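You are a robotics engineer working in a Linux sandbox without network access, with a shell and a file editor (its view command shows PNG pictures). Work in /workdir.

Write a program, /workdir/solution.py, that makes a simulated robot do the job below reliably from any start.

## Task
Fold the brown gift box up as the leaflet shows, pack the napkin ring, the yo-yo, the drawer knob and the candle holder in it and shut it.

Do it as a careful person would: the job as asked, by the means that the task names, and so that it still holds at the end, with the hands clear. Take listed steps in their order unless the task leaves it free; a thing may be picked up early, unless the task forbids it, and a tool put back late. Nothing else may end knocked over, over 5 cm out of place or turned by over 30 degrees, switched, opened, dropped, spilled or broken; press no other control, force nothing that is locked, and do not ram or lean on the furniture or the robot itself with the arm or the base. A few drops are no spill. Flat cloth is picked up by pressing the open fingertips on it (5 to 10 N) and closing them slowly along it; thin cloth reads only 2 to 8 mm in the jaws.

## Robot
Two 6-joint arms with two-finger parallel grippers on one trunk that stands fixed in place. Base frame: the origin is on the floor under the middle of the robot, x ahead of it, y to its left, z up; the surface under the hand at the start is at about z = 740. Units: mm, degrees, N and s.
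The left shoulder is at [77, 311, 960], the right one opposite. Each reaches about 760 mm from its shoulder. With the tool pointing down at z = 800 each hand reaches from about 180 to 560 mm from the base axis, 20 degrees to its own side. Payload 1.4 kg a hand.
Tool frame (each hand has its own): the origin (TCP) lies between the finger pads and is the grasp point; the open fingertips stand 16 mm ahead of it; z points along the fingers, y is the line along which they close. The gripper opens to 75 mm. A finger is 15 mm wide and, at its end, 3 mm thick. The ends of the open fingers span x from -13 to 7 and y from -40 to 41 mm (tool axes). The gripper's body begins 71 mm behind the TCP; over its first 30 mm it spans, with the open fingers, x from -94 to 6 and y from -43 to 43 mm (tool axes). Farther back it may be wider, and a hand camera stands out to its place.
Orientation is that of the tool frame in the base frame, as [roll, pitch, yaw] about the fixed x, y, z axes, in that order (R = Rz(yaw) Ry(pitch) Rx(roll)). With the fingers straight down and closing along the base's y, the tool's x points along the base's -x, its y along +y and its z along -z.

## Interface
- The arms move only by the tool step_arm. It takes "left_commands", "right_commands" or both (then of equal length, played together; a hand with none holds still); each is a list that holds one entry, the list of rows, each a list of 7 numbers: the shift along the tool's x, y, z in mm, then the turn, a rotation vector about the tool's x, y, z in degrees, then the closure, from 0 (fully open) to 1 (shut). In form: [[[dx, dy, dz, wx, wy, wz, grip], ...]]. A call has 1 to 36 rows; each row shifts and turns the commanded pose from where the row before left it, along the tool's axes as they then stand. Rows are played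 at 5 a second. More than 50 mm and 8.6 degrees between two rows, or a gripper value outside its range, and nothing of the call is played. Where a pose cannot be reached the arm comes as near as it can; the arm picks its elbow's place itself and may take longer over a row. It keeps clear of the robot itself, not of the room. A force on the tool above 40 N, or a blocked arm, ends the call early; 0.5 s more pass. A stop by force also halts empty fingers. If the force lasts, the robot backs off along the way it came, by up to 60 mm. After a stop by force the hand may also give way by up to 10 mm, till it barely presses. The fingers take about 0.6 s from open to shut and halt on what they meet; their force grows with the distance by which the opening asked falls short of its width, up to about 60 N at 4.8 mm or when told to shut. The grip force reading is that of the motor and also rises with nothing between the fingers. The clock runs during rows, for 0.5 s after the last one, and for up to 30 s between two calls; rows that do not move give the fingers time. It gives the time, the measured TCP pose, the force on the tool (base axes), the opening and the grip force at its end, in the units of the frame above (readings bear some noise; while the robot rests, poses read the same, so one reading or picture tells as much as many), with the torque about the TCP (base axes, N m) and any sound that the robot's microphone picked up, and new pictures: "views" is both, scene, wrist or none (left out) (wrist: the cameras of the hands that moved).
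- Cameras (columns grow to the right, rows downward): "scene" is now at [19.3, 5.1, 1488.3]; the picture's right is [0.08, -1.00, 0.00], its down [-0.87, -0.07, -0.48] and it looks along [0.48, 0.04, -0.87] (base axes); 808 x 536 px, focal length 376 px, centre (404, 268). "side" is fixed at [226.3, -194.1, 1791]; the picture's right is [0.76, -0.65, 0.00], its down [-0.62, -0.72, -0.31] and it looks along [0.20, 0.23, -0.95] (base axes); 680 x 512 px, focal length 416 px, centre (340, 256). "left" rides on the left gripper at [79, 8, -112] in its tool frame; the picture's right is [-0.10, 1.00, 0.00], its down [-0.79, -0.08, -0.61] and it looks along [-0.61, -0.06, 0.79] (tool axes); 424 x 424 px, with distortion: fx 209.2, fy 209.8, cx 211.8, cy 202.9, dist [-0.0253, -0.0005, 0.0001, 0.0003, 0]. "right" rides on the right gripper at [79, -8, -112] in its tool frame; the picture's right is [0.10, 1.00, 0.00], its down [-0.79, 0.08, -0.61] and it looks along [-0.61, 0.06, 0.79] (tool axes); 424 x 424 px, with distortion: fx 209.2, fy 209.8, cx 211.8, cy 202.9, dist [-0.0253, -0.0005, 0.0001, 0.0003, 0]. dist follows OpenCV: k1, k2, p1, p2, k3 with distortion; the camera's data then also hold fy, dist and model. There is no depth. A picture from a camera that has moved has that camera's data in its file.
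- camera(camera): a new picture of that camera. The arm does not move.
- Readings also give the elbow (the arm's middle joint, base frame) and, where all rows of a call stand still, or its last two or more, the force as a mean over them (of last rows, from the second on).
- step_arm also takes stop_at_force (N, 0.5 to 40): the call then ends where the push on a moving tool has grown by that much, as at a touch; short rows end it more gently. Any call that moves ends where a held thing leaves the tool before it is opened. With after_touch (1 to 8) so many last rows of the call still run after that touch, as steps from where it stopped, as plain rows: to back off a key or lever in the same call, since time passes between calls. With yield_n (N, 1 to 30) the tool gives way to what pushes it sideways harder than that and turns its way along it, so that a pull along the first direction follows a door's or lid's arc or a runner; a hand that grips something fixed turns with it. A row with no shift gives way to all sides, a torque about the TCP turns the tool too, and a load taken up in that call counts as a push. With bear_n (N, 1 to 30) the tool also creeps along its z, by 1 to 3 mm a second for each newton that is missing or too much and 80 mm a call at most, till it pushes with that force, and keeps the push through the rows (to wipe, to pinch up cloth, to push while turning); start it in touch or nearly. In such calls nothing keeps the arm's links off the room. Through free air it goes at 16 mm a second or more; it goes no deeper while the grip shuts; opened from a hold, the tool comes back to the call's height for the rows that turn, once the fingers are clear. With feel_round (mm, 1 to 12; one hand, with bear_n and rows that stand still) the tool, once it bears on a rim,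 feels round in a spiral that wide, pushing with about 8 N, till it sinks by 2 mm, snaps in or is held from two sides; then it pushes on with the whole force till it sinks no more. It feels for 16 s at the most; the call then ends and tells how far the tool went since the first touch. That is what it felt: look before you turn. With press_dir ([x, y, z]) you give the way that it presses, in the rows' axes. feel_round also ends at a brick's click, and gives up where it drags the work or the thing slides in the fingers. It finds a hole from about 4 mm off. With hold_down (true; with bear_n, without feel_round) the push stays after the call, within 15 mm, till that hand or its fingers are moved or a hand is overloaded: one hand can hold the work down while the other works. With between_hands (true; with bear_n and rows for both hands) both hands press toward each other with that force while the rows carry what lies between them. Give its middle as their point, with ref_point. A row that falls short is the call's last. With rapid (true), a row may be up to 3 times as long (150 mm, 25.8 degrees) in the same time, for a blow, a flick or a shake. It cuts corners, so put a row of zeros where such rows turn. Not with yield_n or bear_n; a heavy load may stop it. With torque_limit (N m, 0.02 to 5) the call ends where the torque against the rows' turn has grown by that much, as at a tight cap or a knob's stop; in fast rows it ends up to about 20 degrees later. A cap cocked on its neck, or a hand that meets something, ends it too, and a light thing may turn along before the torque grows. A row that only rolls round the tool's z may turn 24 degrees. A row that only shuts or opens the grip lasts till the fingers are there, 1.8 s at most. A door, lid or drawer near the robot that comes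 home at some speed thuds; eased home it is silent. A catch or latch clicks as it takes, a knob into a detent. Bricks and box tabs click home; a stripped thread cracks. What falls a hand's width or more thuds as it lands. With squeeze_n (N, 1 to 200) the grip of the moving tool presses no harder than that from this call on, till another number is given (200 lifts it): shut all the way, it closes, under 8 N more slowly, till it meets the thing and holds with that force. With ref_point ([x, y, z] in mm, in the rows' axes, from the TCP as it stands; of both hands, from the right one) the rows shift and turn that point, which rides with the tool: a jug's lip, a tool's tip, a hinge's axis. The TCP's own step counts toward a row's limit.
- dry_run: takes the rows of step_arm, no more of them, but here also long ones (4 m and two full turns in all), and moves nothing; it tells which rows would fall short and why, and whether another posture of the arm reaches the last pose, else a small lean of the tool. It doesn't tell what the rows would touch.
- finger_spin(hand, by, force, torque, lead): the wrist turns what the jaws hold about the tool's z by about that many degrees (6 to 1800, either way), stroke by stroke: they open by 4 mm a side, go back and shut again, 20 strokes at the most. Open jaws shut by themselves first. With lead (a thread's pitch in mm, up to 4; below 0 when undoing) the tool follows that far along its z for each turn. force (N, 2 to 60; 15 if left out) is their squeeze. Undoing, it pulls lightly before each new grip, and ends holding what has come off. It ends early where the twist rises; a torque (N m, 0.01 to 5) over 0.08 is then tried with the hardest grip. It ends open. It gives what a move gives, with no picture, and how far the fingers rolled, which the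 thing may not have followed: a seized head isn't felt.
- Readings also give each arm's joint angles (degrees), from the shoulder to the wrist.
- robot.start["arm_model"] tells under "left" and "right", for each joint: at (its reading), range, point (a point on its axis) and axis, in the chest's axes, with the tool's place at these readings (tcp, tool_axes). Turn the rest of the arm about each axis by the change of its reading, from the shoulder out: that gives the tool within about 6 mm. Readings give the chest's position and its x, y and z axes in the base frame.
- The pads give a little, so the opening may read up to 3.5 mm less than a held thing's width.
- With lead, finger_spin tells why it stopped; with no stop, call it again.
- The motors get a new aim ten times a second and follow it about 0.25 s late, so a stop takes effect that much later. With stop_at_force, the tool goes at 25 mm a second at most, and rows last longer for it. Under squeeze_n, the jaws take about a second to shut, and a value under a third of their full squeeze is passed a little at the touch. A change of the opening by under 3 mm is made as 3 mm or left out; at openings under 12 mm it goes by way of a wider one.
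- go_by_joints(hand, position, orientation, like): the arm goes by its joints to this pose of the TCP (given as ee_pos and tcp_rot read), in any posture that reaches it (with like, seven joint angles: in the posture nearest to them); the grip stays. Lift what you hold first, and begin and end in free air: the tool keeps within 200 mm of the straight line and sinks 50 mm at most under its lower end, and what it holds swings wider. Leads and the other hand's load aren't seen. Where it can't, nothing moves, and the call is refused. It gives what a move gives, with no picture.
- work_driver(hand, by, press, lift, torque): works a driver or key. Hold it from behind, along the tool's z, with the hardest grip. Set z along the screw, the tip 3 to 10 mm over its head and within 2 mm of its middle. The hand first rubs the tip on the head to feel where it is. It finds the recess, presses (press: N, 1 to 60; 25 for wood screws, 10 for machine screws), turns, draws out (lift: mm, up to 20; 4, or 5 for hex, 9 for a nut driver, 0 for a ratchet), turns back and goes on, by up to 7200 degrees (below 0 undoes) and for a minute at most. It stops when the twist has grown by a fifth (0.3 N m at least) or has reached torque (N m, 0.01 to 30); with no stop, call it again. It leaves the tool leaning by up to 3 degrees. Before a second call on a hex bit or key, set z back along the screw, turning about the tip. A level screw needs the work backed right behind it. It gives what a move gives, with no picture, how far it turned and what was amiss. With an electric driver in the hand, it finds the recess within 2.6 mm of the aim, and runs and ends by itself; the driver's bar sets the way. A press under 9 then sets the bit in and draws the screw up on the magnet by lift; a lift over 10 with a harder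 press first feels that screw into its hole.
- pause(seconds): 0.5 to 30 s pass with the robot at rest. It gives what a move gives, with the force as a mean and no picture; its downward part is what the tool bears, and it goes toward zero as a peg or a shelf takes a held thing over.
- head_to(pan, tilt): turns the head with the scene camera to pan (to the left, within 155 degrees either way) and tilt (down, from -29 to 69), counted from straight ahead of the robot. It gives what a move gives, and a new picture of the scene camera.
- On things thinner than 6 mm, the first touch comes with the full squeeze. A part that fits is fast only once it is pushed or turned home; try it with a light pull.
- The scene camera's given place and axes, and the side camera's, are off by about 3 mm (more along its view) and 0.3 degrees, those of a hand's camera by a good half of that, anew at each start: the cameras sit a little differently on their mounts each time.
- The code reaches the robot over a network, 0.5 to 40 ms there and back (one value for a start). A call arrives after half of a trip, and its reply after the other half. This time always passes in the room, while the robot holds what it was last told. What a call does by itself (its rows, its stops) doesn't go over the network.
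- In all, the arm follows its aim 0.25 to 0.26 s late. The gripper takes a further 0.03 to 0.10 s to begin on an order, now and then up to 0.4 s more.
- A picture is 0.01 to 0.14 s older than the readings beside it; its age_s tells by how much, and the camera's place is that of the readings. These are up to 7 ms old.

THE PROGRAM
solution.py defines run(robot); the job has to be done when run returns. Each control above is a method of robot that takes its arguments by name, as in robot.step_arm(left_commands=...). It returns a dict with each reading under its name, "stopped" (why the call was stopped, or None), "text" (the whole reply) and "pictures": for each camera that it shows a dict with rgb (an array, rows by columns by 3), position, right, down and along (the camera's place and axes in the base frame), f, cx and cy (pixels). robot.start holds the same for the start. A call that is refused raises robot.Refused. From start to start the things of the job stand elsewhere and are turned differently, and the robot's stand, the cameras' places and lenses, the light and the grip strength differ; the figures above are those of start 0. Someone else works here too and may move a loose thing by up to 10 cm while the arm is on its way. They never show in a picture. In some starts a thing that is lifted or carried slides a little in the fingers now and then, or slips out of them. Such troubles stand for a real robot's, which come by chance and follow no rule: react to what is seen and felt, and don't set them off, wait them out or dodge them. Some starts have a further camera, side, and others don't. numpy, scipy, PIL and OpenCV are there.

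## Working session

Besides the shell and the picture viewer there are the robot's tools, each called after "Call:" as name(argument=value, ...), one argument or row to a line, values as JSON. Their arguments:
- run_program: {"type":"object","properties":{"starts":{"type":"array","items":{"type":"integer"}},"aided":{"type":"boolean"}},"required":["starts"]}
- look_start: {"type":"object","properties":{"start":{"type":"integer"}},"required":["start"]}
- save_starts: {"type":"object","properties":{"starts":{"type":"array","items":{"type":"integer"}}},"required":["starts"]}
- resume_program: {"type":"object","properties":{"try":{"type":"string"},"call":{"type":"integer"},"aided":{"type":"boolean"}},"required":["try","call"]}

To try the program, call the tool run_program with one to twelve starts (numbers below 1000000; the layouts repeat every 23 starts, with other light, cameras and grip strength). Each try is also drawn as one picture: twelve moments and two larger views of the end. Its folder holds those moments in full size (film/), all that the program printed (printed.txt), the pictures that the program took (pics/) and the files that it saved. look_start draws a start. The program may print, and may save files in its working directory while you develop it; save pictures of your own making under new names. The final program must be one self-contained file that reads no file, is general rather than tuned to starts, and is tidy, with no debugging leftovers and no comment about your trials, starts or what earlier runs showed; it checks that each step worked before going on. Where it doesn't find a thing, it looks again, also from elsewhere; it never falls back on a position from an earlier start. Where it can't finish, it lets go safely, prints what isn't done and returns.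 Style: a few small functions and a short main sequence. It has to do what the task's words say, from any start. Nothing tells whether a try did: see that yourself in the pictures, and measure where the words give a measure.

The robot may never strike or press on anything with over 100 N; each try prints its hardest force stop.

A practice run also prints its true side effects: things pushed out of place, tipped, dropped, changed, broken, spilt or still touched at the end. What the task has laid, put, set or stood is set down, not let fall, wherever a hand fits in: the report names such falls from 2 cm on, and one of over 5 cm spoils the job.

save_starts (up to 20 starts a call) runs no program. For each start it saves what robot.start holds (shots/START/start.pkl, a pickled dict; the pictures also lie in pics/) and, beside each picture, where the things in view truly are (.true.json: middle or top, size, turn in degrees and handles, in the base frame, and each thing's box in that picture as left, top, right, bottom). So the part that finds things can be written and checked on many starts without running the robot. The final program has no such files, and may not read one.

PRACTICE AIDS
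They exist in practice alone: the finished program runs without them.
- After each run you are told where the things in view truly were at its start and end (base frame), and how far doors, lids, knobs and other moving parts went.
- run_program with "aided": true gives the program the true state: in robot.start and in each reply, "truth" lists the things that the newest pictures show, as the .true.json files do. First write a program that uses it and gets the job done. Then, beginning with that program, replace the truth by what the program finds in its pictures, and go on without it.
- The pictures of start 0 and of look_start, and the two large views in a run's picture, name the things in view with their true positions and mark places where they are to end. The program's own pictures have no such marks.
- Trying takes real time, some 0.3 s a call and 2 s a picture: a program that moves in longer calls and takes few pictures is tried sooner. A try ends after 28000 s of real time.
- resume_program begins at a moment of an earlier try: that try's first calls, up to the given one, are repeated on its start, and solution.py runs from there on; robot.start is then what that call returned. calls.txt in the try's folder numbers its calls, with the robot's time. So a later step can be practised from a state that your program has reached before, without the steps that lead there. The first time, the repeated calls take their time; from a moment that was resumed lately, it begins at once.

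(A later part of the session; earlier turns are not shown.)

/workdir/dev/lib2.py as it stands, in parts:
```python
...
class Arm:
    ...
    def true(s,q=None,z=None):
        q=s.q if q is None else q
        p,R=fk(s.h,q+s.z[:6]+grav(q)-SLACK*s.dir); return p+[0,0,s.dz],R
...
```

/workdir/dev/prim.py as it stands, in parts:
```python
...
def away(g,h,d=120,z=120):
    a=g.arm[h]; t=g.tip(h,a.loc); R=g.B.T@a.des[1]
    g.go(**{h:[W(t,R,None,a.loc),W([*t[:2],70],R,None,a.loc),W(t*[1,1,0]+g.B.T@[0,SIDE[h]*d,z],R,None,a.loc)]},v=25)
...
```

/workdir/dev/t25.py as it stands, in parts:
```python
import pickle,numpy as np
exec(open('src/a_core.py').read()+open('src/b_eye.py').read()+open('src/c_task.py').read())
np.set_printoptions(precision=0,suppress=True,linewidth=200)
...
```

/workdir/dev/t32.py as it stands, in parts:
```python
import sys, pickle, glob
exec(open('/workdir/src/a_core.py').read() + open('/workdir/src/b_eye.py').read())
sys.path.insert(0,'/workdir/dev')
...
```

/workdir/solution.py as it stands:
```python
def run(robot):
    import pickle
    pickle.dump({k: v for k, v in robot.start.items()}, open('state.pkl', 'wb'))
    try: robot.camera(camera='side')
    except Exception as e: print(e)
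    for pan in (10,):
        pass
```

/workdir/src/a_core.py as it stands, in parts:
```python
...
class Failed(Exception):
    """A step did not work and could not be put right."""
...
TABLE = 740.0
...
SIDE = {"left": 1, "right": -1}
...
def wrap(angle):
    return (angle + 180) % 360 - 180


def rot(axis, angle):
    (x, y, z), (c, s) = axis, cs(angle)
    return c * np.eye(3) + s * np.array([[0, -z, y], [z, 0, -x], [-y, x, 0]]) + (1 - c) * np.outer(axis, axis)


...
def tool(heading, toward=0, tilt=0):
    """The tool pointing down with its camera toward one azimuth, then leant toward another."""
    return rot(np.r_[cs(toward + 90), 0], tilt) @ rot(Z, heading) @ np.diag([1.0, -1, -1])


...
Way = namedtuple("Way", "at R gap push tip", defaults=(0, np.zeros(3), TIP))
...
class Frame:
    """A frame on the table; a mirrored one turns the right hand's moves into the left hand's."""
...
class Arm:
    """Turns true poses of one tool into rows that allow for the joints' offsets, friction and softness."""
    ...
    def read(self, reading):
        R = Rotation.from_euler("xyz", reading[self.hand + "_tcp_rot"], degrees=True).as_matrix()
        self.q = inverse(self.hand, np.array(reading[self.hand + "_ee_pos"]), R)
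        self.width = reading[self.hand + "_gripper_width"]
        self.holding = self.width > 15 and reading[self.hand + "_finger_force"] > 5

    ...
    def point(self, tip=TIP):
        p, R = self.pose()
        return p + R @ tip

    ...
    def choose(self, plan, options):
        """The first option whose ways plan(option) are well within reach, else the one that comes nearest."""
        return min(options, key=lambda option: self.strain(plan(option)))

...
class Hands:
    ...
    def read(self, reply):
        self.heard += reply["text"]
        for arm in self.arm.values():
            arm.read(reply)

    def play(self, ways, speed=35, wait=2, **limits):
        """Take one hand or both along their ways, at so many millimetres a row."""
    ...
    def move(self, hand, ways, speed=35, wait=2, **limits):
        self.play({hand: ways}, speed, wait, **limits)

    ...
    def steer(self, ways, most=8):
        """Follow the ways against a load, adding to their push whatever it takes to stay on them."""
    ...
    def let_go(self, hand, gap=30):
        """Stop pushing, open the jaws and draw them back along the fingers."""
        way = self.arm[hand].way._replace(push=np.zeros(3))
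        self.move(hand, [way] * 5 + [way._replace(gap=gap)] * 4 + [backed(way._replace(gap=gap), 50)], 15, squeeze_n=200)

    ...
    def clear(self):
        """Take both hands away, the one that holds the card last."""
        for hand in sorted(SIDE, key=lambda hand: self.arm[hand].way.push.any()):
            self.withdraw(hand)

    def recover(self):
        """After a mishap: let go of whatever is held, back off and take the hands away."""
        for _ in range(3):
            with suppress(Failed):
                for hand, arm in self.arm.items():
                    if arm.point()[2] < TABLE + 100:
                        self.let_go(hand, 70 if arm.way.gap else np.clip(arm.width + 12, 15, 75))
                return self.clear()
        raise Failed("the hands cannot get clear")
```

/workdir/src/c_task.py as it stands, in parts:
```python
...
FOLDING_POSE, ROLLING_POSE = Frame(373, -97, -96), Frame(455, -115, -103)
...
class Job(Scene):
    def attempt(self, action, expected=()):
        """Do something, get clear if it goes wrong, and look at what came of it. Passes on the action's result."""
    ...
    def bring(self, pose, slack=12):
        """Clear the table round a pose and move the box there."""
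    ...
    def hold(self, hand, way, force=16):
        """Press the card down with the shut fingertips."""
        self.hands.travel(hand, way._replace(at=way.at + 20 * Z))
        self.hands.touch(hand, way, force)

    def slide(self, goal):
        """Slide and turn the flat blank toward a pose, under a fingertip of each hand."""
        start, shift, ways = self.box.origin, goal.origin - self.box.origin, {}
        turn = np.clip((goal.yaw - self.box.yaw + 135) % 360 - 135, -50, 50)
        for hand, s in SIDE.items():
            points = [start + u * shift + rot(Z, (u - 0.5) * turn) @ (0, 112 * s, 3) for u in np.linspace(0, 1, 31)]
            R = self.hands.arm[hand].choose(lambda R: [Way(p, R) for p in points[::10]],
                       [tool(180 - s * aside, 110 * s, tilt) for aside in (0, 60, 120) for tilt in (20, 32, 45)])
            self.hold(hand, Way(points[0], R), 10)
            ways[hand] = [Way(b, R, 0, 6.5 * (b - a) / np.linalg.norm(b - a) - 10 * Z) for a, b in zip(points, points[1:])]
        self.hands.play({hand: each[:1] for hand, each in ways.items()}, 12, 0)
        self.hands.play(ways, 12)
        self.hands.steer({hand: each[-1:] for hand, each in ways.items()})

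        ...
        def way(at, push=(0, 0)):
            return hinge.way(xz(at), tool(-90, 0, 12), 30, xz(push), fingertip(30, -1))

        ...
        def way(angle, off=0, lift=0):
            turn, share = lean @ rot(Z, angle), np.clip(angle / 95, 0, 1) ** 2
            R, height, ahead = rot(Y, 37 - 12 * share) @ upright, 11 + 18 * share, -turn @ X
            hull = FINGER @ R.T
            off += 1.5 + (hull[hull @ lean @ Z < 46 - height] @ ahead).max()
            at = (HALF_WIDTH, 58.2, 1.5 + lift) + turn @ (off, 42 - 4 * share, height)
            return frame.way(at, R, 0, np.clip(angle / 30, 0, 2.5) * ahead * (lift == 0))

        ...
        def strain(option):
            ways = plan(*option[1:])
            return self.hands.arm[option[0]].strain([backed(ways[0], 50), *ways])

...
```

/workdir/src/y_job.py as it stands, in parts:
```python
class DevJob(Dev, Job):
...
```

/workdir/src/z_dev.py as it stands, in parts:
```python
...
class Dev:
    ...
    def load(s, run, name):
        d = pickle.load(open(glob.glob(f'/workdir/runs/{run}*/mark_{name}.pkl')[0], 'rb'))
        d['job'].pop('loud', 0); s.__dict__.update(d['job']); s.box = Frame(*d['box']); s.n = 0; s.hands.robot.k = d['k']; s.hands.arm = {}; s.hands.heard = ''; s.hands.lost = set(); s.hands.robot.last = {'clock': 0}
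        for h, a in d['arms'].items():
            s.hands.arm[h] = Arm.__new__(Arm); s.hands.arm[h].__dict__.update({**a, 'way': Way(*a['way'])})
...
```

```bash
cd /workdir && cat src/z_dev.py src/y_job.py dev/guard.py dev/case.py dev/f8.py dev/f9.py dev/f1.py
```

```text
# ================= development rig (not part of the final program)
import pickle, glob, os
LOG = open('log.txt', 'w')
np.set_printoptions(precision=0, suppress=True, linewidth=200)
def log(*a): print(*a, file=LOG, flush=True)
BALLS = [((0, 0, 12), 6, 1), ((-10, 0, -20), 16, 1), ((-25, 0, -48), 24, 1)] + [((x, y, -78), 22, 0) for x in (-15, -44, -72) for y in (-22, 22)] + [((-44, 0, z), 32, 0) for z in (-110, -140, -170)] + [((84, 0, -118), 22, 0), ((20, 0, -105), 12, 0), ((50, 0, -105), 12, 0)]
BALLS += [((x, y * k, z), r, 0) for x, y, z, r in ((-88, 50, -64, 12), (12, 46, -60, 10), (-40, 52, -70, 14), (-64, 50, -68, 12), (-14, 50, -66, 12)) for k in (1, -1)]
def balls(hand, q, gap):
    p, R = forward(hand, q); out = [[*(p + R @ (np.array(c) + [0, s * f * gap / 2, 0])), r] for c, r, f in BALLS for s in ((-1, 1) if f else (1,))]
    R = rot(Z, -SIDE[hand] * q[0]); p = np.array([60, 300 * SIDE[hand], 960]) + R @ (20, 0, 0)
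    for bend, link, bs in ((q[1], (0, 0, 264), []), (q[2] - 90, (245, 0, 60), [(-121, 0, 14, 52)]), (q[3], (74, 0, 0), [(7, 0, 67, 34), (-26, 0, 66, 34), (-60, 0, 9, 47)])):
        R = R @ rot(Y, bend); p = p + R @ link; out += [[*(p + R @ b[:3]), b[3]] for b in bs]
    return np.array(out)
LEAF = Frame(565, 25, -85)
def leaflet(A):
    L = LEAF.local(A[:, :3]); return (np.hypot(np.maximum(L[:, 0], 0), np.maximum(np.maximum(L[:, 2] * .578 - L[:, 1] * .816, 0), L[:, 2] - 265)) - A[:, 3]).min()
class Counter:
    def __init__(s, robot): s.robot = robot; s.k = 0; s.start = s.last = robot.start; s.Refused = getattr(robot, 'Refused', Exception)
    def __getattr__(s, a):
        f = getattr(s.robot, a)
        def call(**kw):
            r = f(**kw); s.k += 1
            s.reply = r
            if 'clock' in r: s.last = r
            return r
        return call
class Virtual:
    def __init__(s, n): s.start = pickle.load(open(f'/workdir/shots/{n}/start.pkl', 'rb')); s.n = n
class DevHands(Hands):
    verbose = 1; quiet = True
    def __init__(s, robot):
        s.virtual = isinstance(robot, Virtual)
        if 'left_ee_pos' in robot.start: super().__init__(Counter(robot))
        else: s.robot = Counter(robot)
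    def play(s, ways, speed=35, wait=2, **limits):
        import sys
        f = sys._getframe(1); names = []
        while f and len(names) < 2:
            if f.f_code.co_name not in ('move', 'm', 'play'): names.append(f.f_code.co_name)
            f = f.f_back
        if s.virtual:
            for hand, ws in ways.items():
                arm, oth = s.arm[hand], s.arm[OTHER[hand]]
                st = arm.steps(ws, max(speed, 25)); m = min((10 - arm.strain([w]), i) for i, w in enumerate(st)); d = lf = 999
                O = balls(oth.hand, oth.goal, oth.way.gap)
                for w in st:
                    arm.rows(w); A = balls(hand, arm.goal, w.gap)
                    if len(ways) == 1: d = min(d, (np.linalg.norm(A[:, None, :3] - O[None, :, :3], axis=2) - A[:, 3:] - O[:, 3]).min())
                    lf = min(lf, leaflet(A))
                arm.q = arm.goal + FLEX * arm.lead + BACKLASH * arm.sense
                s.worst = np.minimum(getattr(s, 'worst', 99), (m[0], d, lf))
                if s.verbose and (m[0] < 6 or d < 5 or lf < 10):
                    w = st[m[1]]; log('!!', hand[0], '<'.join(names), f'room {m[0]:.0f} arms {d:.0f} leaf {lf:.0f}', w.at, inverse(hand, w.at - w.R @ w.tip, w.R))
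            return
        h0 = len(s.heard); B = s.job.box or FOLDING_POSE; ok = True
        try: super().play(ways, speed, wait, **limits)
        except Failed as e: ok = False; err = e
        extra = [l for l in s.heard[h0:].replace('clock', '\nclock').split('\n') if l and not l.startswith(('left_', 'right_', 'chest', 'head', 'clock', 'stops so far')) and 'joints allow' not in l]
        if extra: log('   TEXT', names, extra)
        for hand, ws in ways.items():
            arm, w = s.arm[hand], ws[-1]
            if not ok or (not s.quiet and names[0] not in ('hover', 'rise', 'travel', 'withdraw', 'crank', 'touch', 'steer')):
                log(f"{s.robot.last['clock']:.0f}", hand[0], '<'.join(names), B.local(arm.point(w.tip)), 'e', (arm.point(w.tip) - w.at) @ B.R, 'F', np.array(s.robot.last[hand + '_wrist_force']) @ B.R, f'w{arm.width:.1f}', '' if ok else 'STOP')
        if not ok: raise err
        if names[0] in ('hover', 'withdraw', 'calibrate', 'rise') and wait >= 2:
            for hand in ways:
                a = s.arm[hand]
                if not a.way.push.any():
                    with open('free.txt', 'a') as f: print(int(hand == 'left'), ['hover', 'withdraw', 'calibrate', 'rise'].index(names[0]), *np.round(np.r_[a.q, a.aim, a.sense, a.goal], 3).tolist(), file=f)
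        if not s.quiet and names[0] in getattr(s.job, 'film', {}): s.job.snap(*s.job.film[names[0]])
    def hover(s, hand, way, speed=35):
        super().hover(hand, way, speed); e = s.arm[hand].error()
        if not s.virtual and np.linalg.norm(e) > 5: log("   hover error", hand[0], e @ s.job.box.R)
    def crank(s, hand, path, start, end):
        tr = []
        def p(a, f):
            if f and not s.virtual:
                tip = s.arm[hand].point(); r = min(range(start, end + 1), key=lambda a: np.linalg.norm(path(a, 0).at - tip))
                t = path(0, 0).at - path(180, 0).at; t[2] = 0; t = cs(r)[0] * t / np.linalg.norm(t) + cs(r)[1] * Z
                tr.append(f'{r}{(tip - path(r, 0).at) @ t:+.0f}:{f:.0f}')
            return path(a, f)
        f = super().crank(hand, p, start, end)
        if not s.quiet or getattr(s, 'cranks', 0) or max(abs(int(re.search(r'[+-]\d+', x)[0])) for x in tr or ['+0']) > 6 or len(tr) > 30: log('   crank', *tr)
        return f
    def steer(s, ways, *a, **k):
        k0 = s.robot.k; super().steer(ways, *a, **k)
        if not s.quiet: log('   steer', s.robot.k - k0, *[f'{h[0]} e {s.arm[h].error() @ s.job.box.R} push {s.arm[h].way.push @ s.job.box.R}' for h in ways])
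    def touch(s, hand, way, force):
        super().touch(hand, way, force)
        if not s.quiet: log('   height', hand[0], round(s.arm[hand].shift[2], 1))
class Dev:
    """mixin: truth, snapshots, marks"""
    n = 0
    def note(s, r):
        t = r.get('truth') or []
        t = t['things'] if isinstance(t, dict) else t
        seen = {x['name'].replace('brown gift box ', '').replace('brown gift ', '').replace('lid wing', 'wing').replace('lid flap', 'flap'): x for x in t}
        s.T = {**getattr(s, 'T', {}), **seen}; return seen
    def snap(s, *cams):
        for c in cams:
            s.picture(c); log(f'   #{s.n - 1}', ' '.join(f"{ab(n)}={t['now']:.0f}" for n, t in sorted(s.seen.items()) if 'now' in t and abs(t['now']) > 1.5))
    def mark(s, name):
        log('MARK', name, 'call', s.hands.robot.k); s.save(name)
    def save(s, name):
        pickle.dump({'job': {k: v for k, v in s.__dict__.items() if k not in ('hands', 'robot', 'box', 'table', 'view', 'empty', 'loud', 'film')}, 'box': (*s.box.origin[:2], s.box.yaw), 'k': s.hands.robot.k,
                     'arms': {h: {**a.__dict__, 'way': tuple(a.way), 'views': []} for h, a in s.hands.arm.items()}}, open(f'mark_{name}.pkl', 'wb'))
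    def load(s, run, name):
        d = pickle.load(open(glob.glob(f'/workdir/runs/{run}*/mark_{name}.pkl')[0], 'rb'))
        d['job'].pop('loud', 0); s.__dict__.update(d['job']); s.box = Frame(*d['box']); s.n = 0; s.hands.robot.k = d['k']; s.hands.arm = {}; s.hands.heard = ''; s.hands.lost = set(); s.hands.robot.last = {'clock': 0}
        for h, a in d['arms'].items():
            s.hands.arm[h] = Arm.__new__(Arm); s.hands.arm[h].__dict__.update({**a, 'way': Way(*a['way'])})
ab = lambda n: ''.join(w[0] for w in n.split()).upper() if n != 'lid' else 'LID'

class DevJob(Dev, Job):
    STEPS = ['lay_out', 'raise_sides', 'turn_ears_in', 'lock_front', 'fold_lid', 'pack_things', 'shut_lid']
    def __init__(s, robot):
        Job.__init__(s, DevHands(robot)); s.hands.job = s; s.T = {}; s.bias = None
    def picture(s, camera):
        p = Job.picture(s, camera); r = s.hands.robot.reply
        s.seen = s.note(r); pickle.dump({**r, 'mount': (p.position, p.axes)}, open(f'snap{s.n:03d}_{camera}.pkl', 'wb')); s.n += 1
        return p
    def look(s, expected=()):
        Job.look(s, expected); T = s.seen; b = T.get('box'); out = [f'#{s.n - 1}', np.r_[s.box.origin[:2], s.box.yaw]]
        if b:
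            e = np.r_[s.box.origin[:2] - b['centre'][:2], wrap(s.box.yaw - b['yaw'])]
            if s.bias is None: s.bias = e; out.append('bias')
            else: e = e - s.bias
            out.append('(%.1f %.1f %.1f)' % tuple(e) + (f" TILT {b['tilt']}" if b['tilt'] > 1 else ''))
        for n, a in s.folds.items():
            t = T.get(n, {}).get('now')
            if n in expected or (t is not None and abs(t - a) > 9): out.append(f"{ab(n)}={a:.0f}" + (f"/{t:.0f}" if t is not None else ''))
        for n in LOOKS:
            if n in s.things and n in T and np.linalg.norm(s.things[n][:2] - T[n]['centre'][:2]) > 16: out.append(f"!{ab(n)} {s.things[n][:2]}/{T[n]['centre']}")
            if n in T and T[n]['tilt'] > 10: out.append(f"{ab(n)} tilt {T[n]['tilt']}")
        out.append('[' + ' '.join(ab(n) for n in s.things) + ']')
        log('  ', *out)
    def attempt(s, action, expected=()):
        f = getattr(action, 'func', action); s.hands.quiet = f.__name__ not in getattr(s, 'loud', ())
        log(f"{s.hands.robot.last['clock']:.0f}s c{s.hands.robot.k}", f.__name__, *[a for a in getattr(action, 'args', ()) if not isinstance(a, Frame)]); LOG.flush()
        s.save(f'c{s.hands.robot.k}')
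        def act():
            try: return action()
            except Failed as e: log('   TROUBLE', e); raise
        return Job.attempt(s, act, expected)
    def calibrate(s):
        Job.calibrate(s)
        for h, a in s.hands.arm.items(): log('   calib', h[0], [len(v[2][0]) for v in a.views[-4:]], np.round(a.offset, 1).tolist(), a.shift)
    def newcomer(s, before):
        f = Job.newcomer(s, before); log('   in', f); return f
    def pick(s, hand, place, R):
        if s.hands.virtual: return s.hands.hover(hand, grasp(place, 22, R, 75))
        Job.pick(s, hand, place, R); a = s.hands.arm[hand]
        t = min((np.array(s.T[n]['centre'][:2]) for n in LOOKS if n in s.T), key=lambda c: np.linalg.norm(c - place[:2]), default=None)
        log('   picked', hand[0], a.way.at[:2], 'true', t, f'tilt {np.degrees(np.arccos(min(1, -R[2, 2]))):.0f} w{a.width:.0f}')
    def script(s, frm=None, to=None):
        for n in s.STEPS[s.STEPS.index(frm) + 1 if frm else 0:s.STEPS.index(to) + 1 if to else None]:
            getattr(s, n)(); s.mark(n)

_run = run
def run(robot):
    try: _run(robot)
    except Failed as e:
        import traceback; log('FAILED', e, [f.name for f in traceback.extract_tb(e.__traceback__)][2:-1])
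CASE = ('135_start5', 'c366')
def run(robot):
    j = DevJob(robot); j.loud = ('shut', 'slide'); j.film = {'raise_lid': ('scene',), 'tuck_flap': ('scene', 'right'), 'raise_lid_again': ('scene',)}
    j.script()
def run(robot):
    j = DevJob(robot)
    p = np.array(robot.start['left_ee_pos']) if 'left_ee_pos' in robot.start else None
    j.load(*CASE); j.loud = ('fold_wing', 'fold_lid_flap'); j.look()
    for hand in SIDE: j.attempt(partial(j.fold_wing, hand), {f"{hand} wing": 96})
def run(robot):
    j = DevJob(robot); j.loud = (); j.script()
```

```bash
cd /workdir && ls runs | tail -30 && cat runs/140_start128/log.txt | tail -30 && ls runs/140_start128/*.pkl | head -30; ls dev; cat sm.py
```

```text
129_start120
129_start121
130_start111
131_start121
132_start121
133_start121
134_start111
135_start107
135_start111
135_start13
135_start5
136_start111
137_start13
138_start5
139_start122
139_start123
139_start124
139_start125
139_start126
139_start127
139_start128
139_start129
139_start130
139_start131
139_start132
139_start133
140_start124
140_start128
141_start124
142_start124
   hover error r [ 1.  4. -5.]
   hover error r [ 0.  3. -7.]
   #12 [ 425. -238.   86.] (0.0 0.0 0.0) [DK NR Y CH]
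67s c45 clear_away napkin ring
   picked l [550. -26.] true [550. -31.] tilt 30 w43
   hover error l [-1.  6. -2.]
   hover error l [-0.  5. -2.]
   #14 [ 425. -238.   86.] (0.1 0.0 0.0) [DK Y NR CH]
101s c67 clear_away yo-yo
   hover error l [ 0.  3. -5.]
   hover error l [-0.  5. -6.]
   picked l [536. 104.] true [536.  98.] tilt 20 w50
   hover error l [ 1.  6. -3.]
   #16 [ 425. -238.   86.] (-0.1 -0.0 0.0) [DK NR Y CH]
134s c89 slide
   height l 0.7
   height r -2.5
153 l slide<act [106. -38.   4.] e [-5. -3.  1.] F [-4. -6. 10.] w0.0 
153 r slide<act [-103.   45.    3.] e [-2.  6.  0.] F [-10.   2.  17.] w0.0 
   TEXT ['slide', 'act'] ["left hand out of reach, approached as far as the arm can: row 30 (row 30: the arm would meet the robot's body; short by 4.0 mm and 0.0 degrees)"]
159 l slide<act [239. 119.  -3.] e [ 4.  2. -6.] F [-1. -5. 11.] w0.0 STOP
159 r slide<act [38.  9.  2.] e [-2.  1. -1.] F [-6.  4. 12.] w0.0 STOP
   TROUBLE an arm was stopped
   TEXT ['let_go', 'recover'] ["left hand out of reach, approached as far as the arm can: row 10 (row 10: the arm would meet the robot's body; short by 13.0 mm and 1.0 degrees)"]
162 l let_go<recover [236. 123.   3.] e [-28.  -7. -37.] F [-3. -3.  8.] w14.4 STOP
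   TEXT ['let_go', 'recover'] ["left hand out of reach, approached as far as the arm can: row 1 (row 1: the arm would meet the robot's body; short by 6.0 mm and 1.0 degrees)"]
163 l let_go<recover [236. 123.   3.] e [-26. -10. -42.] F [-4. -3.  8.] w14.4 STOP
   TEXT ['let_go', 'recover'] ["left hand out of reach, approached as far as the arm can: row 1 (row 1: the arm would meet the robot's body; short by 7.0 mm and 1.0 degrees)"]
164 l let_go<recover [220. 124.  19.] e [-41.  -9. -26.] F [-5. -1. 12.] w68.6 STOP
FAILED the hands cannot get clear ['script', 'lay_out', 'bring', 'attempt', 'attempt']
runs/140_start128/mark_c24.pkl
runs/140_start128/mark_c45.pkl
runs/140_start128/mark_c67.pkl
runs/140_start128/mark_c89.pkl
runs/140_start128/snap000_scene.pkl
runs/140_start128/snap001_left.pkl
runs/140_start128/snap002_left.pkl
runs/140_start128/snap003_left.pkl
runs/140_start128/snap004_left.pkl
runs/140_start128/snap005_scene.pkl
runs/140_start128/snap006_right.pkl
runs/140_start128/snap007_right.pkl
runs/140_start128/snap008_right.pkl
runs/140_start128/snap009_right.pkl
runs/140_start128/snap010_scene.pkl
runs/140_start128/snap011_right.pkl
runs/140_start128/snap012_scene.pkl
runs/140_start128/snap013_left.pkl
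runs/140_start128/snap014_scene.pkl
runs/140_start128/snap015_left.pkl
runs/140_start128/snap016_scene.pkl
c1.py
c2.py
calfit.pkl
case.py
e1.py
e10.py
e11.py
e2.py
e3.py
e4.py
e5.py
e6.py
e7.py
e8.py
e9.py
ends.py
f1.py
f2.py
f3.py
f4.py
f5.py
f6.py
f7.py
f8.py
f9.py
fake.py
final_v1.py
final_v2.py
final_v3.py
g1.py
g2.py
gfit.py
gfit2.py
guard.py
kin.py
lay.py
leaf.pkl
leaf.py
lib0.py
lib1.py
lib2.py
mont.py
packopt.py
packopt2.py
peek.py
pre.py
prim.py
scan.py
scanlib.py
show.py
t1.py
t10.py
t2.py
t21.py
t22.py
t23.py
t24.py
t25.py
t26.py
t27.py
t28.py
t3.py
t30.py
t31.py
t32.py
t4.py
t5.py
t6.py
t7.py
t8.py
t9.py
top.py
v1.py
v10.py
v11.py
v12.py
v2.py
v3.py
v4.py
v5.py
v6.py
v7.py
v8.py
v9.py
vdata.py
vis0.py
#!/usr/bin/env python3
# compact summary of the logs of a run: one line per attempt
import sys, glob, re
run = sys.argv[1] if len(sys.argv) > 1 else sorted(glob.glob('/workdir/runs/*'))[-1].split('/')[-1][:3]
for d in sorted(glob.glob(f'/workdir/runs/{run}*')):
    out = []
    for l in open(d + '/log.txt'):
        l = re.sub(r'\s+', ' ', l).strip().replace('[ ', '[').replace('. ', ' ').replace('.]', ']')
        m = re.match(r'(\d+)s c(\d+) (.*)', l)
        if m: out.append(f"| c{m[2]} " + m[3].replace('crease_', 'cr_').replace('fold_', '').replace(' left', ' L').replace(' right', ' R').replace('napkin ', '').replace('drawer ', '').replace(' holder', '')); continue
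        if l.startswith('#'):
            e = re.search(r'\((.*?)\)', l); big = e and max(abs(float(x)) * k for x, k in zip(e[1].split(), (1, 1, 2.5))) > 3.5
            rest = re.sub(r'^#\d+ \[.*?\] (\(.*?\)|bias)|\[[A-Z ]*\]$', '', l).strip()
            out.append((l.split()[0] + ' ' if rest or big else '') + (e[0] if big else '') + rest); continue
        if l.startswith(('MARK', 'hover error')) or 'click' in l and 'stopped' not in l: 
            if 'click' in l: out.append('click')
            if l.startswith('hover error') and max(map(abs, map(float, re.findall(r'-?\d+', l)))) > 8: out.append(l)
            continue
        if l.startswith('calib'):
            if min(map(int, re.findall(r'\d+', l)[:4])) < 70: out.append(l[:34])
            continue
        if l.startswith('picked'): out.append(' '.join(l.split()[-3:]).replace('tilt 0 ', '')); continue
        out.append(l)
    print(d.split('/')[-1], re.sub(' +', ' ', ' '.join(out)), '\n')
```

```bash
cd /workdir && cat runs/140_start124/log.txt | tail -50; ls runs/140_start124/mark*
```

```text
893s c483 carry
   #44 [338.  -9. 180.] (0.3 1.4 -0.4) [CH NR Y DK]
922s c495 fold_lid_flap
   #45 [338.  -8. 180.] (0.5 1.5 -0.2) F=46/50 [CH NR Y DK]
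MARK fold_lid call 525
973s c525 pack napkin ring
   picked l [429. 286.] true [423. 280.] tilt 0 w42
   #47 [338.  -8. 180.] (0.6 1.4 -0.2) [CH Y DK]
   in [ 15. -18.]
1006s c546 pack yo-yo
   picked l [349. 286.] true [343. 281.] tilt 0 w49
   #49 [338.  -8. 180.] (0.5 1.4 -0.2) [CH DK]
   in [47. 22.]
1039s c567 pack drawer knob
   picked r [ 348. -445.] true [ 346. -446.] tilt 0 w34
   hover error r [ 2.  2. -5.]
   #51 [338.  -8. 180.] (0.6 1.4 -0.2) [CH]
   in [-44. -17.]
1075s c588 pack candle holder
   picked r [ 425. -428.] true [ 425. -428.] tilt 0 w33
   hover error r [ 0.  2. -5.]
   hover error r [3. 3. 3.]
   #53 [338.  -8. 180.] (0.6 1.4 -0.1) []
   in [-12.  30.]
MARK pack_things call 609
1110s c609 shut
   steer 5 l e [-0. -0. -6.] push [-3. -0. -3.]
1124 l bear<shut [-21. -53.  47.] e [-3.  1. -3.] F [ 0.  0. 17.] w0.0 
1133 r nudge_back_ears<raise_lid [-53.  85.  29.] e [ 3.  1. -4.] F [-3. -2. -1.] w0.0 
1143 r nudge_back_ears<raise_lid [58. 86. 30.] e [ 2.  2. -3.] F [-1. -2. -1.] w0.0 
1154 r raise_lid<shut [ 18. 227.   9.] e [ 3.  1. -3.] F [-4.  3. -2.] w0.0 
   #54 F=50 FW=90 IW=90 LFE=90 LS=89 RFE=90 RS=89 RW=103 WT=89
1161 r raise_lid<shut [ 14.  45. 112.] e [-1.  1. -2.] F [3. 3. 1.] w0.0 
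   #55 BW=91 F=50 FW=90 IW=90 LFE=90 LW=103 LID=14 RFE=90 RW=103 WT=89
1165 r raise_lid<shut [14. 12. 78.] e [-1. -2. -1.] F [3. 3. 2.] w0.0 
   #56 BW=91 F=50 FW=90 IW=90 LFE=90 LID=61 RBE=91 RFE=90 RW=103 WT=89
1168 r tuck_flap<shut [12. 14. 78.] e [-3. -0. -2.] F [2. 3. 0.] w71.0 
   #57 BW=90 F=49 FW=90 IW=89 LFE=90 LW=103 LID=59 RFE=90 RW=103 WT=90
   #58 BW=90 F=49 FW=90 IW=89 LFE=90 LW=103 LID=59 RFE=90 RW=103 WT=90
1172 r tuck_flap<shut [11.  9. 78.] e [-4. -4. -2.] F [2. 1. 2.] w61.3 
   #59 F=69 FW=90 IW=89 LFE=90 LW=103 LID=71 RFE=90 RS=89 RW=103 WT=90
   #60 F=69 FW=90 IW=89 LFE=90 LW=103 LID=71 RFE=90 RS=89 RW=103 WT=90
   steer 16 r e [-4. -5. -2.] push [ 2.  7. -0.]
1193 r tuck_flap<shut [16. 13. 52.] e [ 1.  9. -7.] F [-3. -3.  1.] w74.0 
   #61 BW=87 F=87 FW=89 IW=88 LFE=90 LID=92 RFE=90 RS=89 RW=102 WT=91
   #62 BW=87 F=87 FW=89 IW=88 LFE=90 LID=92 RFE=90 RS=89 RW=102 WT=91
1196 l shut<act [-20. -95.  58.] e [-2.  0. -0.] F [-0.  1. -2.] w0.0 
   steer 8 r e [-1. -3.  2.] push [ 2.  2. -2.]
   #63 [334. -14. 179.] (-0.3 0.1 0.3) BW=88/87 LID=102/96 F=49/84 []
MARK shut_lid call 676
runs/140_start124/mark_c115.pkl
runs/140_start124/mark_c154.pkl
runs/140_start124/mark_c170.pkl
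runs/140_start124/mark_c186.pkl
runs/140_start124/mark_c220.pkl
runs/140_start124/mark_c24.pkl
runs/140_start124/mark_c252.pkl
runs/140_start124/mark_c272.pkl
runs/140_start124/mark_c292.pkl
runs/140_start124/mark_c304.pkl
runs/140_start124/mark_c315.pkl
runs/140_start124/mark_c327.pkl
runs/140_start124/mark_c373.pkl
runs/140_start124/mark_c384.pkl
runs/140_start124/mark_c433.pkl
runs/140_start124/mark_c46.pkl
runs/140_start124/mark_c483.pkl
runs/140_start124/mark_c495.pkl
runs/140_start124/mark_c525.pkl
runs/140_start124/mark_c53.pkl
runs/140_start124/mark_c546.pkl
runs/140_start124/mark_c567.pkl
runs/140_start124/mark_c588.pkl
runs/140_start124/mark_c609.pkl
runs/140_start124/mark_c74.pkl
runs/140_start124/mark_c96.pkl
runs/140_start124/mark_fold_lid.pkl
runs/140_start124/mark_lay_out.pkl
runs/140_start124/mark_lock_front.pkl
runs/140_start124/mark_pack_things.pkl
runs/140_start124/mark_raise_sides.pkl
runs/140_start124/mark_shut_lid.pkl
runs/140_start124/mark_turn_ears_in.pkl
```

```bash
cd /workdir && cat dev/lay.py | head -30; ls shots | tr '\n' ' '; ls shots/0; cat dev/fake.py | head -40; cat dev/v12.py | head -40
```

```text
exec(open('/workdir/dev/vdata.py').read())
names=set()
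for k in range(23):
    T={}
    for f in glob.glob(f'shots/{k}/pics/*.true.json'): T.update(truth({'truth':json.load(open(f))}))
    names|=set(T)
    g=lambda n: ('%4d,%4d'%tuple(T[n]['centre'][:2])) if n in T else '    ?    '
    s=pickle.load(open(f'shots/{k}/start.pkl','rb'))
    print('%2d'%k,g('box'),'%4d'%T['box']['yaw'] if 'box' in T else '?','|',*[g(n)+' |' for n in ['napkin ring','yo-yo','drawer knob','candle holder']],'side' in s['pictures'])
print(names)
0 1 10 11 12 13 14 15 16 17 18 19 2 20 21 22 3 4 5 6 7 8 9 pics
start.pkl
# crash check: an ideal robot that answers like the real one
import pickle, json, glob, sys
exec(open('/workdir/solution.py').read())
class Fake:
    class Refused(Exception): pass
    def __init__(s, n):
        s.start = pickle.load(open(f'/workdir/shots/{n}/start.pkl', 'rb')); T = {}
        for m in (n, 0, 5, 13, 7):
            for f in glob.glob(f'/workdir/shots/{m}/pics/*.true.json'):
                for t in json.load(open(f))['things']: T.setdefault(t['name'], t)
        s.start['truth'] = list(T.values()); s.r = dict(s.start)
        s.p = {h: (np.array(s.r[h + '_ee_pos']), Rotation.from_euler('xyz', s.r[h + '_tcp_rot'], degrees=True).as_matrix()) for h in SIDE}
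    def step_arm(s, **kw):
        for h in SIDE:
            p, R = s.p[h]
            for r in kw.get(h + '_commands', [[]])[0]:
                assert len(kw[h + '_commands'][0]) <= 36 and np.linalg.norm(r[:3]) <= 50 and np.linalg.norm(r[3:6]) <= 8.6
                p = p + R @ r[:3]; R = R @ matrix(r[3:6]); s.r[h + '_gripper_width'] = 75 * (1 - r[6])
            s.p[h] = p, R; s.r[h + '_ee_pos'] = p + [0, 0, max(0, 752 - p[2])]; s.r[h + '_tcp_rot'] = Rotation.from_matrix(R).as_euler('xyz', degrees=True)
        s.r['text'] = ''; s.r['clock'] += 1; return dict(s.r)
    def camera(s, camera): return {'pictures': {camera: s.start['pictures'][camera]}, 'truth': s.start['truth']}
    def head_to(s, **kw): return {**s.r, **s.camera('scene')}
    def pause(s, **kw): return dict(s.r)
Hands.touch = lambda s, hand, way, force: s.move(hand, [way._replace(push=-force * Z)]) or True
run(Fake(int(sys.argv[1]) if len(sys.argv) > 1 else 3)); print('no crash')
import sys,re,glob
sys.path.insert(0,'/workdir/dev')
import os; os.chdir('/tmp/vr')
exec(open('/workdir/solution.py').read())
RAD={'napkin ring':20,'yo-yo':25,'drawer knob':17,'candle holder':16}
def inside(P,box):
    x,y=np.meshgrid(np.arange(-90,91),np.arange(-60,61))
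    uv=P.project(box.origin+np.dstack([x,y,0*x+22])@box.R.T).astype('f4')-.5
    return cv2.remap(P.colour,uv,None,cv2.INTER_LINEAR)
def newcomer(a,b,r):
    g=lambda v: np.linalg.norm(np.dstack(np.gradient(v,axis=(0,1))),axis=2)
    e=ramp(g(b)-cv2.dilate(g(a),np.ones((5,5))),0,0.06)
    sc=cv2.filter2D(e*e,-1,disc(27),borderType=cv2.BORDER_CONSTANT)
    return sc.max(),np.argwhere(sc>0.9*sc.max()).mean(0)[::-1]-(90,60)
for run in sys.argv[1:]:
    d=glob.glob(f'/workdir/runs/{run}')[0]; L=open(d+'/log.txt').read()
    part=L[L.index('fold_lid_flap'):]; part=part[:part.index(' shut')] if ' shut' in part else part
    V=[]
    for n,b in re.findall(r'#(\d+) \[(.*?)\]',part):
        r=pickle.load(open(f'{d}/snap{int(n):03d}_scene.pkl','rb')); box=Frame(*map(float,b.split()))
        T=Dev().note(r); V.append((inside(Picture(r['pictures']['scene']),box),T,Picture(r['pictures']['scene']),box))
    out=[]
    for (a,_,Pa,ba),(b,T,Pb,bb),n in zip(V,V[1:],RAD):
        s,xy=newcomer(a,b,RAD[n]); tb=T['box']; t=Frame(*tb['centre'][:2],tb['yaw']).local(np.array(T[n]['centre']))[:2]
        s0,_=newcomer(a,inside(Pa,ba.sub(1.5,1,.4))+cv2.GaussianBlur(np.random.randn(*a.shape).astype('f4'),(0,0),1.5)*.08,RAD[n])
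        out.append(f'{s:.2f}/{s0:.2f} {xy-t} at {t-PLACES[n][:2]}')
    print(run,' | '.join(out))
```

```bash
cd /workdir && python3 dev/lay.py; cat > dev/v13.py <<'EOF'
# which postures slide picks on all layouts, and their strain with the push
import sys, glob, json, pickle, os
os.makedirs('/tmp/vr', exist_ok=True); os.chdir('/tmp/vr')
exec(''.join(open(f'/workdir/src/{f}').read() for f in ('a_core.py', 'b_eye.py', 'c_task.py')))
np.set_printoptions(precision=0, suppress=True, linewidth=200)
start = pickle.load(open('/workdir/shots/0/start.pkl', 'rb'))
arms = {h: Arm(h, start) for h in SIDE}
def stages(box, goal):
    out = []
    while not (np.linalg.norm(goal.origin - box.origin) < 12 and abs(wrap(goal.yaw - box.yaw)) < 4):
        start, shift = box.origin, goal.origin - box.origin
        turn = np.clip((goal.yaw - box.yaw + 135) % 360 - 135, -50, 50)
        line = f'   {box.origin[:2]} {box.yaw:.0f} turn {turn:.0f}:'
        for hand, s in SIDE.items():
            points = [start + u * shift + rot(Z, (u - 0.5) * turn) @ (0, 112 * s, 3) for u in np.linspace(0, 1, 31)]
            opts = [(aside, tilt) for aside in (0, 60, 120) for tilt in (20, 32, 45)]
            T = lambda o: tool(180 - s * o[0], 110 * s, o[1])
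            def plan(R): return [Way(b, R, 0, 6.5 * (b - a) / np.linalg.norm(b - a) - 10 * Z) for a, b in zip(points, points[1:])]
            old = arms[hand].choose(lambda o: [Way(p, T(o)) for p in points[::10]], opts)
            new = arms[hand].choose(lambda o: plan(T(o))[1::7], opts)
            line += f'  {hand[0]} old {old} {arms[hand].strain(plan(T(old))):.0f} new {new} {arms[hand].strain(plan(T(new))):.0f}' + (' *' if old != new else '')
        out.append(line)
        box = Frame(*goal.origin[:2], wrap(box.yaw + turn))
    return out
for k in range(23):
    T = {}
    for f in glob.glob(f'/workdir/shots/{k}/pics/*.true.json'):
        for t in json.load(open(f))['things']: T.setdefault(t['name'], t)
    b = T['brown gift box']
    o = stages(Frame(*b['centre'][:2], b['yaw']), FOLDING_POSE)
    print(k, *o[:2], sep='\n' if 0 else ' ')
EOF
python3 dev/v13.py
```

```text
 0  464,   7 -107 |  530, 198 |  494, 307 |  302,-273 |  458,-277 | True
 1  315, -69  -80 |  374, 238 |  262, 174 |  336,-310 |  253,-388 | True
 2  397, -61 -101 |  423, 174 |  515, 100 |  543,-315 |  448,-270 | True
 3  391, -45  -92 |  543, 216 |  321, 174 |  587,-268 |  376,-261 | True
 4  392, -94  -83 |  282, 159 |  441, 161 |  285,-317 |  534,-308 | True
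 5  337,  38  -73 |  250, 224 |  374, 356 |  444,-117 |  281,-197 | True
 6  452, -10  -70 |  436, 200 |  306, 176 |  434,-240 |  449,-374 | True
 7  462,-139  -79 |  344, 166 |  488, 110 |  591,-323 |  499,-349 | True
 8  331,  11  -94 |  407, 230 |  282, 300 |  238,-162 |  342,-235 | True
 9  408,-135  -64 |  454, 169 |  358, 172 |  327,-356 |  425,-428 | True
10  418,  91 -111 |  473, 356 |  306, 279 |  349,-119 |  442,-123 | True
11  311, -63  -62 |  501, 224 |  214, 181 |  299,-266 |  237,-376 | True
12  280,  52 -119 |  295, 262 |  206, 269 |  192,-165 |  376,-268 | True
13  426,-241   86 |  550, -31 |  536,  98 |  673,-316 |  380,-446 | True
14  387, -31 -119 |  293,-229 |  253, 168 |  326,-345 |  450,-303 | True
15  348, -73  -58 |  460, 213 |  300, 140 |  253,-382 |  321,-287 | True
16  463,  74 -118 |  412, 336 |  466, 410 |  401,-128 |  386,-265 | True
17  348, -22  -79 |  430, 202 |  501, 291 |  362,-276 |  403,-370 | True
18  424,-158 -120 |  210,  73 |  400, 191 |  363,-372 |  297,  33 | True
19  347, -32  -79 |  329, 215 |  467, 254 |  250,-196 |  285,-392 | True
20  410,  46  -82 |  365, 392 |  322, 256 |  495,-138 |  278,-195 | True
21  390,-171 -105 |  578,  11 |  322, 119 |  320,-382 |  575,-422 | True
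22  462, -42  -94 |  504, 182 |  315, 172 |  332,-376 |  510,-264 | True
{'napkin ring', 'yo-yo', 'right side', 'candle holder', 'left front ear', 'inside', 'flap', 'back wall', 'right back ear', 'drawer knob', 'front wall', 'left wing', 'right wing', 'left side', 'right front ear', 'wall top', 'box', 'left back ear', 'lid', 'inner wall'}
0    [464.   7.] -107 turn 11:  l old (0, 20) 0 new (0, 20) 0  r old (0, 20) 0 new (0, 20) 0
1    [315. -69.] -80 turn -16:  l old (0, 20) 0 new (0, 20) 0  r old (0, 20) 0 new (0, 20) 0
2    [397. -61.] -101 turn 5:  l old (0, 20) 0 new (0, 20) 0  r old (0, 20) 0 new (0, 20) 0
3    [391. -45.] -92 turn -4:  l old (0, 20) 0 new (0, 20) 0  r old (0, 20) 0 new (0, 20) 0
4    [392. -94.] -83 turn -13:  l old (0, 20) 0 new (0, 20) 0  r old (0, 20) 0 new (0, 20) 0
5    [337.  38.] -73 turn -23:  l old (0, 20) 0 new (0, 20) 0  r old (0, 20) 0 new (0, 20) 0
6    [452. -10.] -70 turn -26:  l old (0, 20) 0 new (0, 20) 0  r old (0, 20) 0 new (0, 20) 0
7    [ 462. -139.] -79 turn -17:  l old (0, 20) 0 new (0, 20) 0  r old (0, 20) 0 new (0, 20) 0
8    [331.  11.] -94 turn -2:  l old (0, 20) 0 new (0, 20) 0  r old (0, 20) 0 new (0, 20) 0
9    [ 408. -135.] -64 turn -32:  l old (0, 20) 0 new (0, 20) 0  r old (0, 20) 0 new (0, 20) 0
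10    [418.  91.] -111 turn 15:  l old (0, 20) 0 new (0, 20) 0  r old (0, 20) 0 new (0, 20) 0
11    [311. -63.] -62 turn -34:  l old (60, 20) 0 new (60, 20) 0  r old (0, 20) 0 new (0, 20) 0
12    [280.  52.] -119 turn 23:  l old (0, 20) 0 new (0, 20) 0  r old (60, 20) 0 new (60, 20) 0
13    [ 426. -241.] 86 turn 50:  l old (0, 32) 9 new (60, 32) 0 *  r old (0, 20) 0 new (0, 20) 0    [373. -97.] 136 turn 50:  l old (0, 20) 1 new (60, 20) 0 *  r old (0, 20) 0 new (0, 20) 0
14    [387. -31.] -119 turn 23:  l old (0, 20) 0 new (0, 20) 0  r old (0, 20) 0 new (0, 20) 0
15    [348. -73.] -58 turn -38:  l old (0, 20) 0 new (0, 20) 0  r old (0, 20) 0 new (0, 20) 0
16    [463.  74.] -118 turn 22:  l old (0, 20) 0 new (0, 20) 0  r old (0, 20) 0 new (0, 20) 0
17    [348. -22.] -79 turn -17:  l old (0, 20) 0 new (0, 20) 0  r old (0, 20) 0 new (0, 20) 0
18    [ 424. -158.] -120 turn 24:  l old (0, 20) 0 new (0, 20) 0  r old (0, 20) 0 new (0, 20) 0
19    [347. -32.] -79 turn -17:  l old (0, 20) 0 new (0, 20) 0  r old (0, 20) 0 new (0, 20) 0
20    [410.  46.] -82 turn -14:  l old (0, 20) 0 new (0, 20) 0  r old (0, 20) 0 new (0, 20) 0
21    [ 390. -171.] -105 turn 9:  l old (0, 20) 0 new (0, 20) 0  r old (0, 20) 0 new (0, 20) 0
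22    [462. -42.] -94 turn -2:  l old (0, 20) 0 new (0, 20) 0  r old (0, 20) 0 new (0, 20) 0
```

```bash
cd /workdir && python3 - <<'EOF'
import re
p='src/c_task.py'; s=open(p).read()
old=s[s.index("        for hand, s in SIDE.items():\n            points = [start"):s.index("        self.hands.play({hand: each[:1]")]
new='''        for hand, s in SIDE.items():
            points = [start + u * shift + rot(Z, (u - 0.5) * turn) @ (0, 112 * s, 3) for u in np.linspace(0, 1, 31)]

            def plan(R):
                return [Way(b, R, 0, 6.5 * (b - a) / np.linalg.norm(b - a) - 10 * Z) for a, b in zip(points, points[1:])]

            R = self.hands.arm[hand].choose(lambda R: plan(R)[1::7], [tool(180 - s * aside, 110 * s, tilt)
                                                                      for aside in (0, 60, 120) for tilt in (20, 32, 45)])
            self.hold(hand, Way(points[0], R), 10)
            ways[hand] = plan(R)
'''
open('/tmp/slide_old.txt','w').write(old)
s=s.replace(old,new); open(p,'w').write(s)
p='src/a_core.py'; s=open(p).read()
old=s[s.index("    def recover(self):"):]
new='''    def recover(self):
        """After a mishap: let go of whatever is held, back off and take the hands away."""
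        for _ in range(4):
            with suppress(Failed):
                for hand, arm in self.arm.items():
                    if arm.point()[2] < TABLE + 100:
                        self.let_go(hand, 70 if arm.way.gap else np.clip(arm.width + 12, 15, 75))
                return self.clear()
            for hand, arm in self.arm.items():
                with suppress(Failed):  # the robot's base may be in the way
                    self.move(hand, [arm.way._replace(at=arm.way.at + (25, 0, 20))])
        raise Failed("the hands cannot get clear")
'''
s=s.replace(old,new); open(p,'w').write(s)
EOF
cat > dev/h1.py <<'EOF'
def old_slide(self, goal):
    start, shift, ways = self.box.origin, goal.origin - self.box.origin, {}
    turn = np.clip((goal.yaw - self.box.yaw + 135) % 360 - 135, -50, 50)
    for hand, s in SIDE.items():
        points = [start + u * shift + rot(Z, (u - 0.5) * turn) @ (0, 112 * s, 3) for u in np.linspace(0, 1, 31)]
        R = self.hands.arm[hand].choose(lambda R: [Way(p, R) for p in points[::10]],
                   [tool(180 - s * aside, 110 * s, tilt) for aside in (0, 60, 120) for tilt in (20, 32, 45)])
        self.hold(hand, Way(points[0], R), 10)
        ways[hand] = [Way(b, R, 0, 6.5 * (b - a) / np.linalg.norm(b - a) - 10 * Z) for a, b in zip(points, points[1:])]
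    self.hands.play({hand: each[:1] for hand, each in ways.items()}, 12, 0)
    self.hands.play(ways, 12)
    self.hands.steer({hand: each[-1:] for hand, each in ways.items()})
def run(robot):
    j = DevJob(robot); j.load('140_start128', 'c89'); j.loud = ('slide', 'old_slide')
    j.attempt(partial(old_slide, j, FOLDING_POSE))
    j.bring(FOLDING_POSE)
EOF
./mk.sh dev/h1.py
```

```text
(no output)
```

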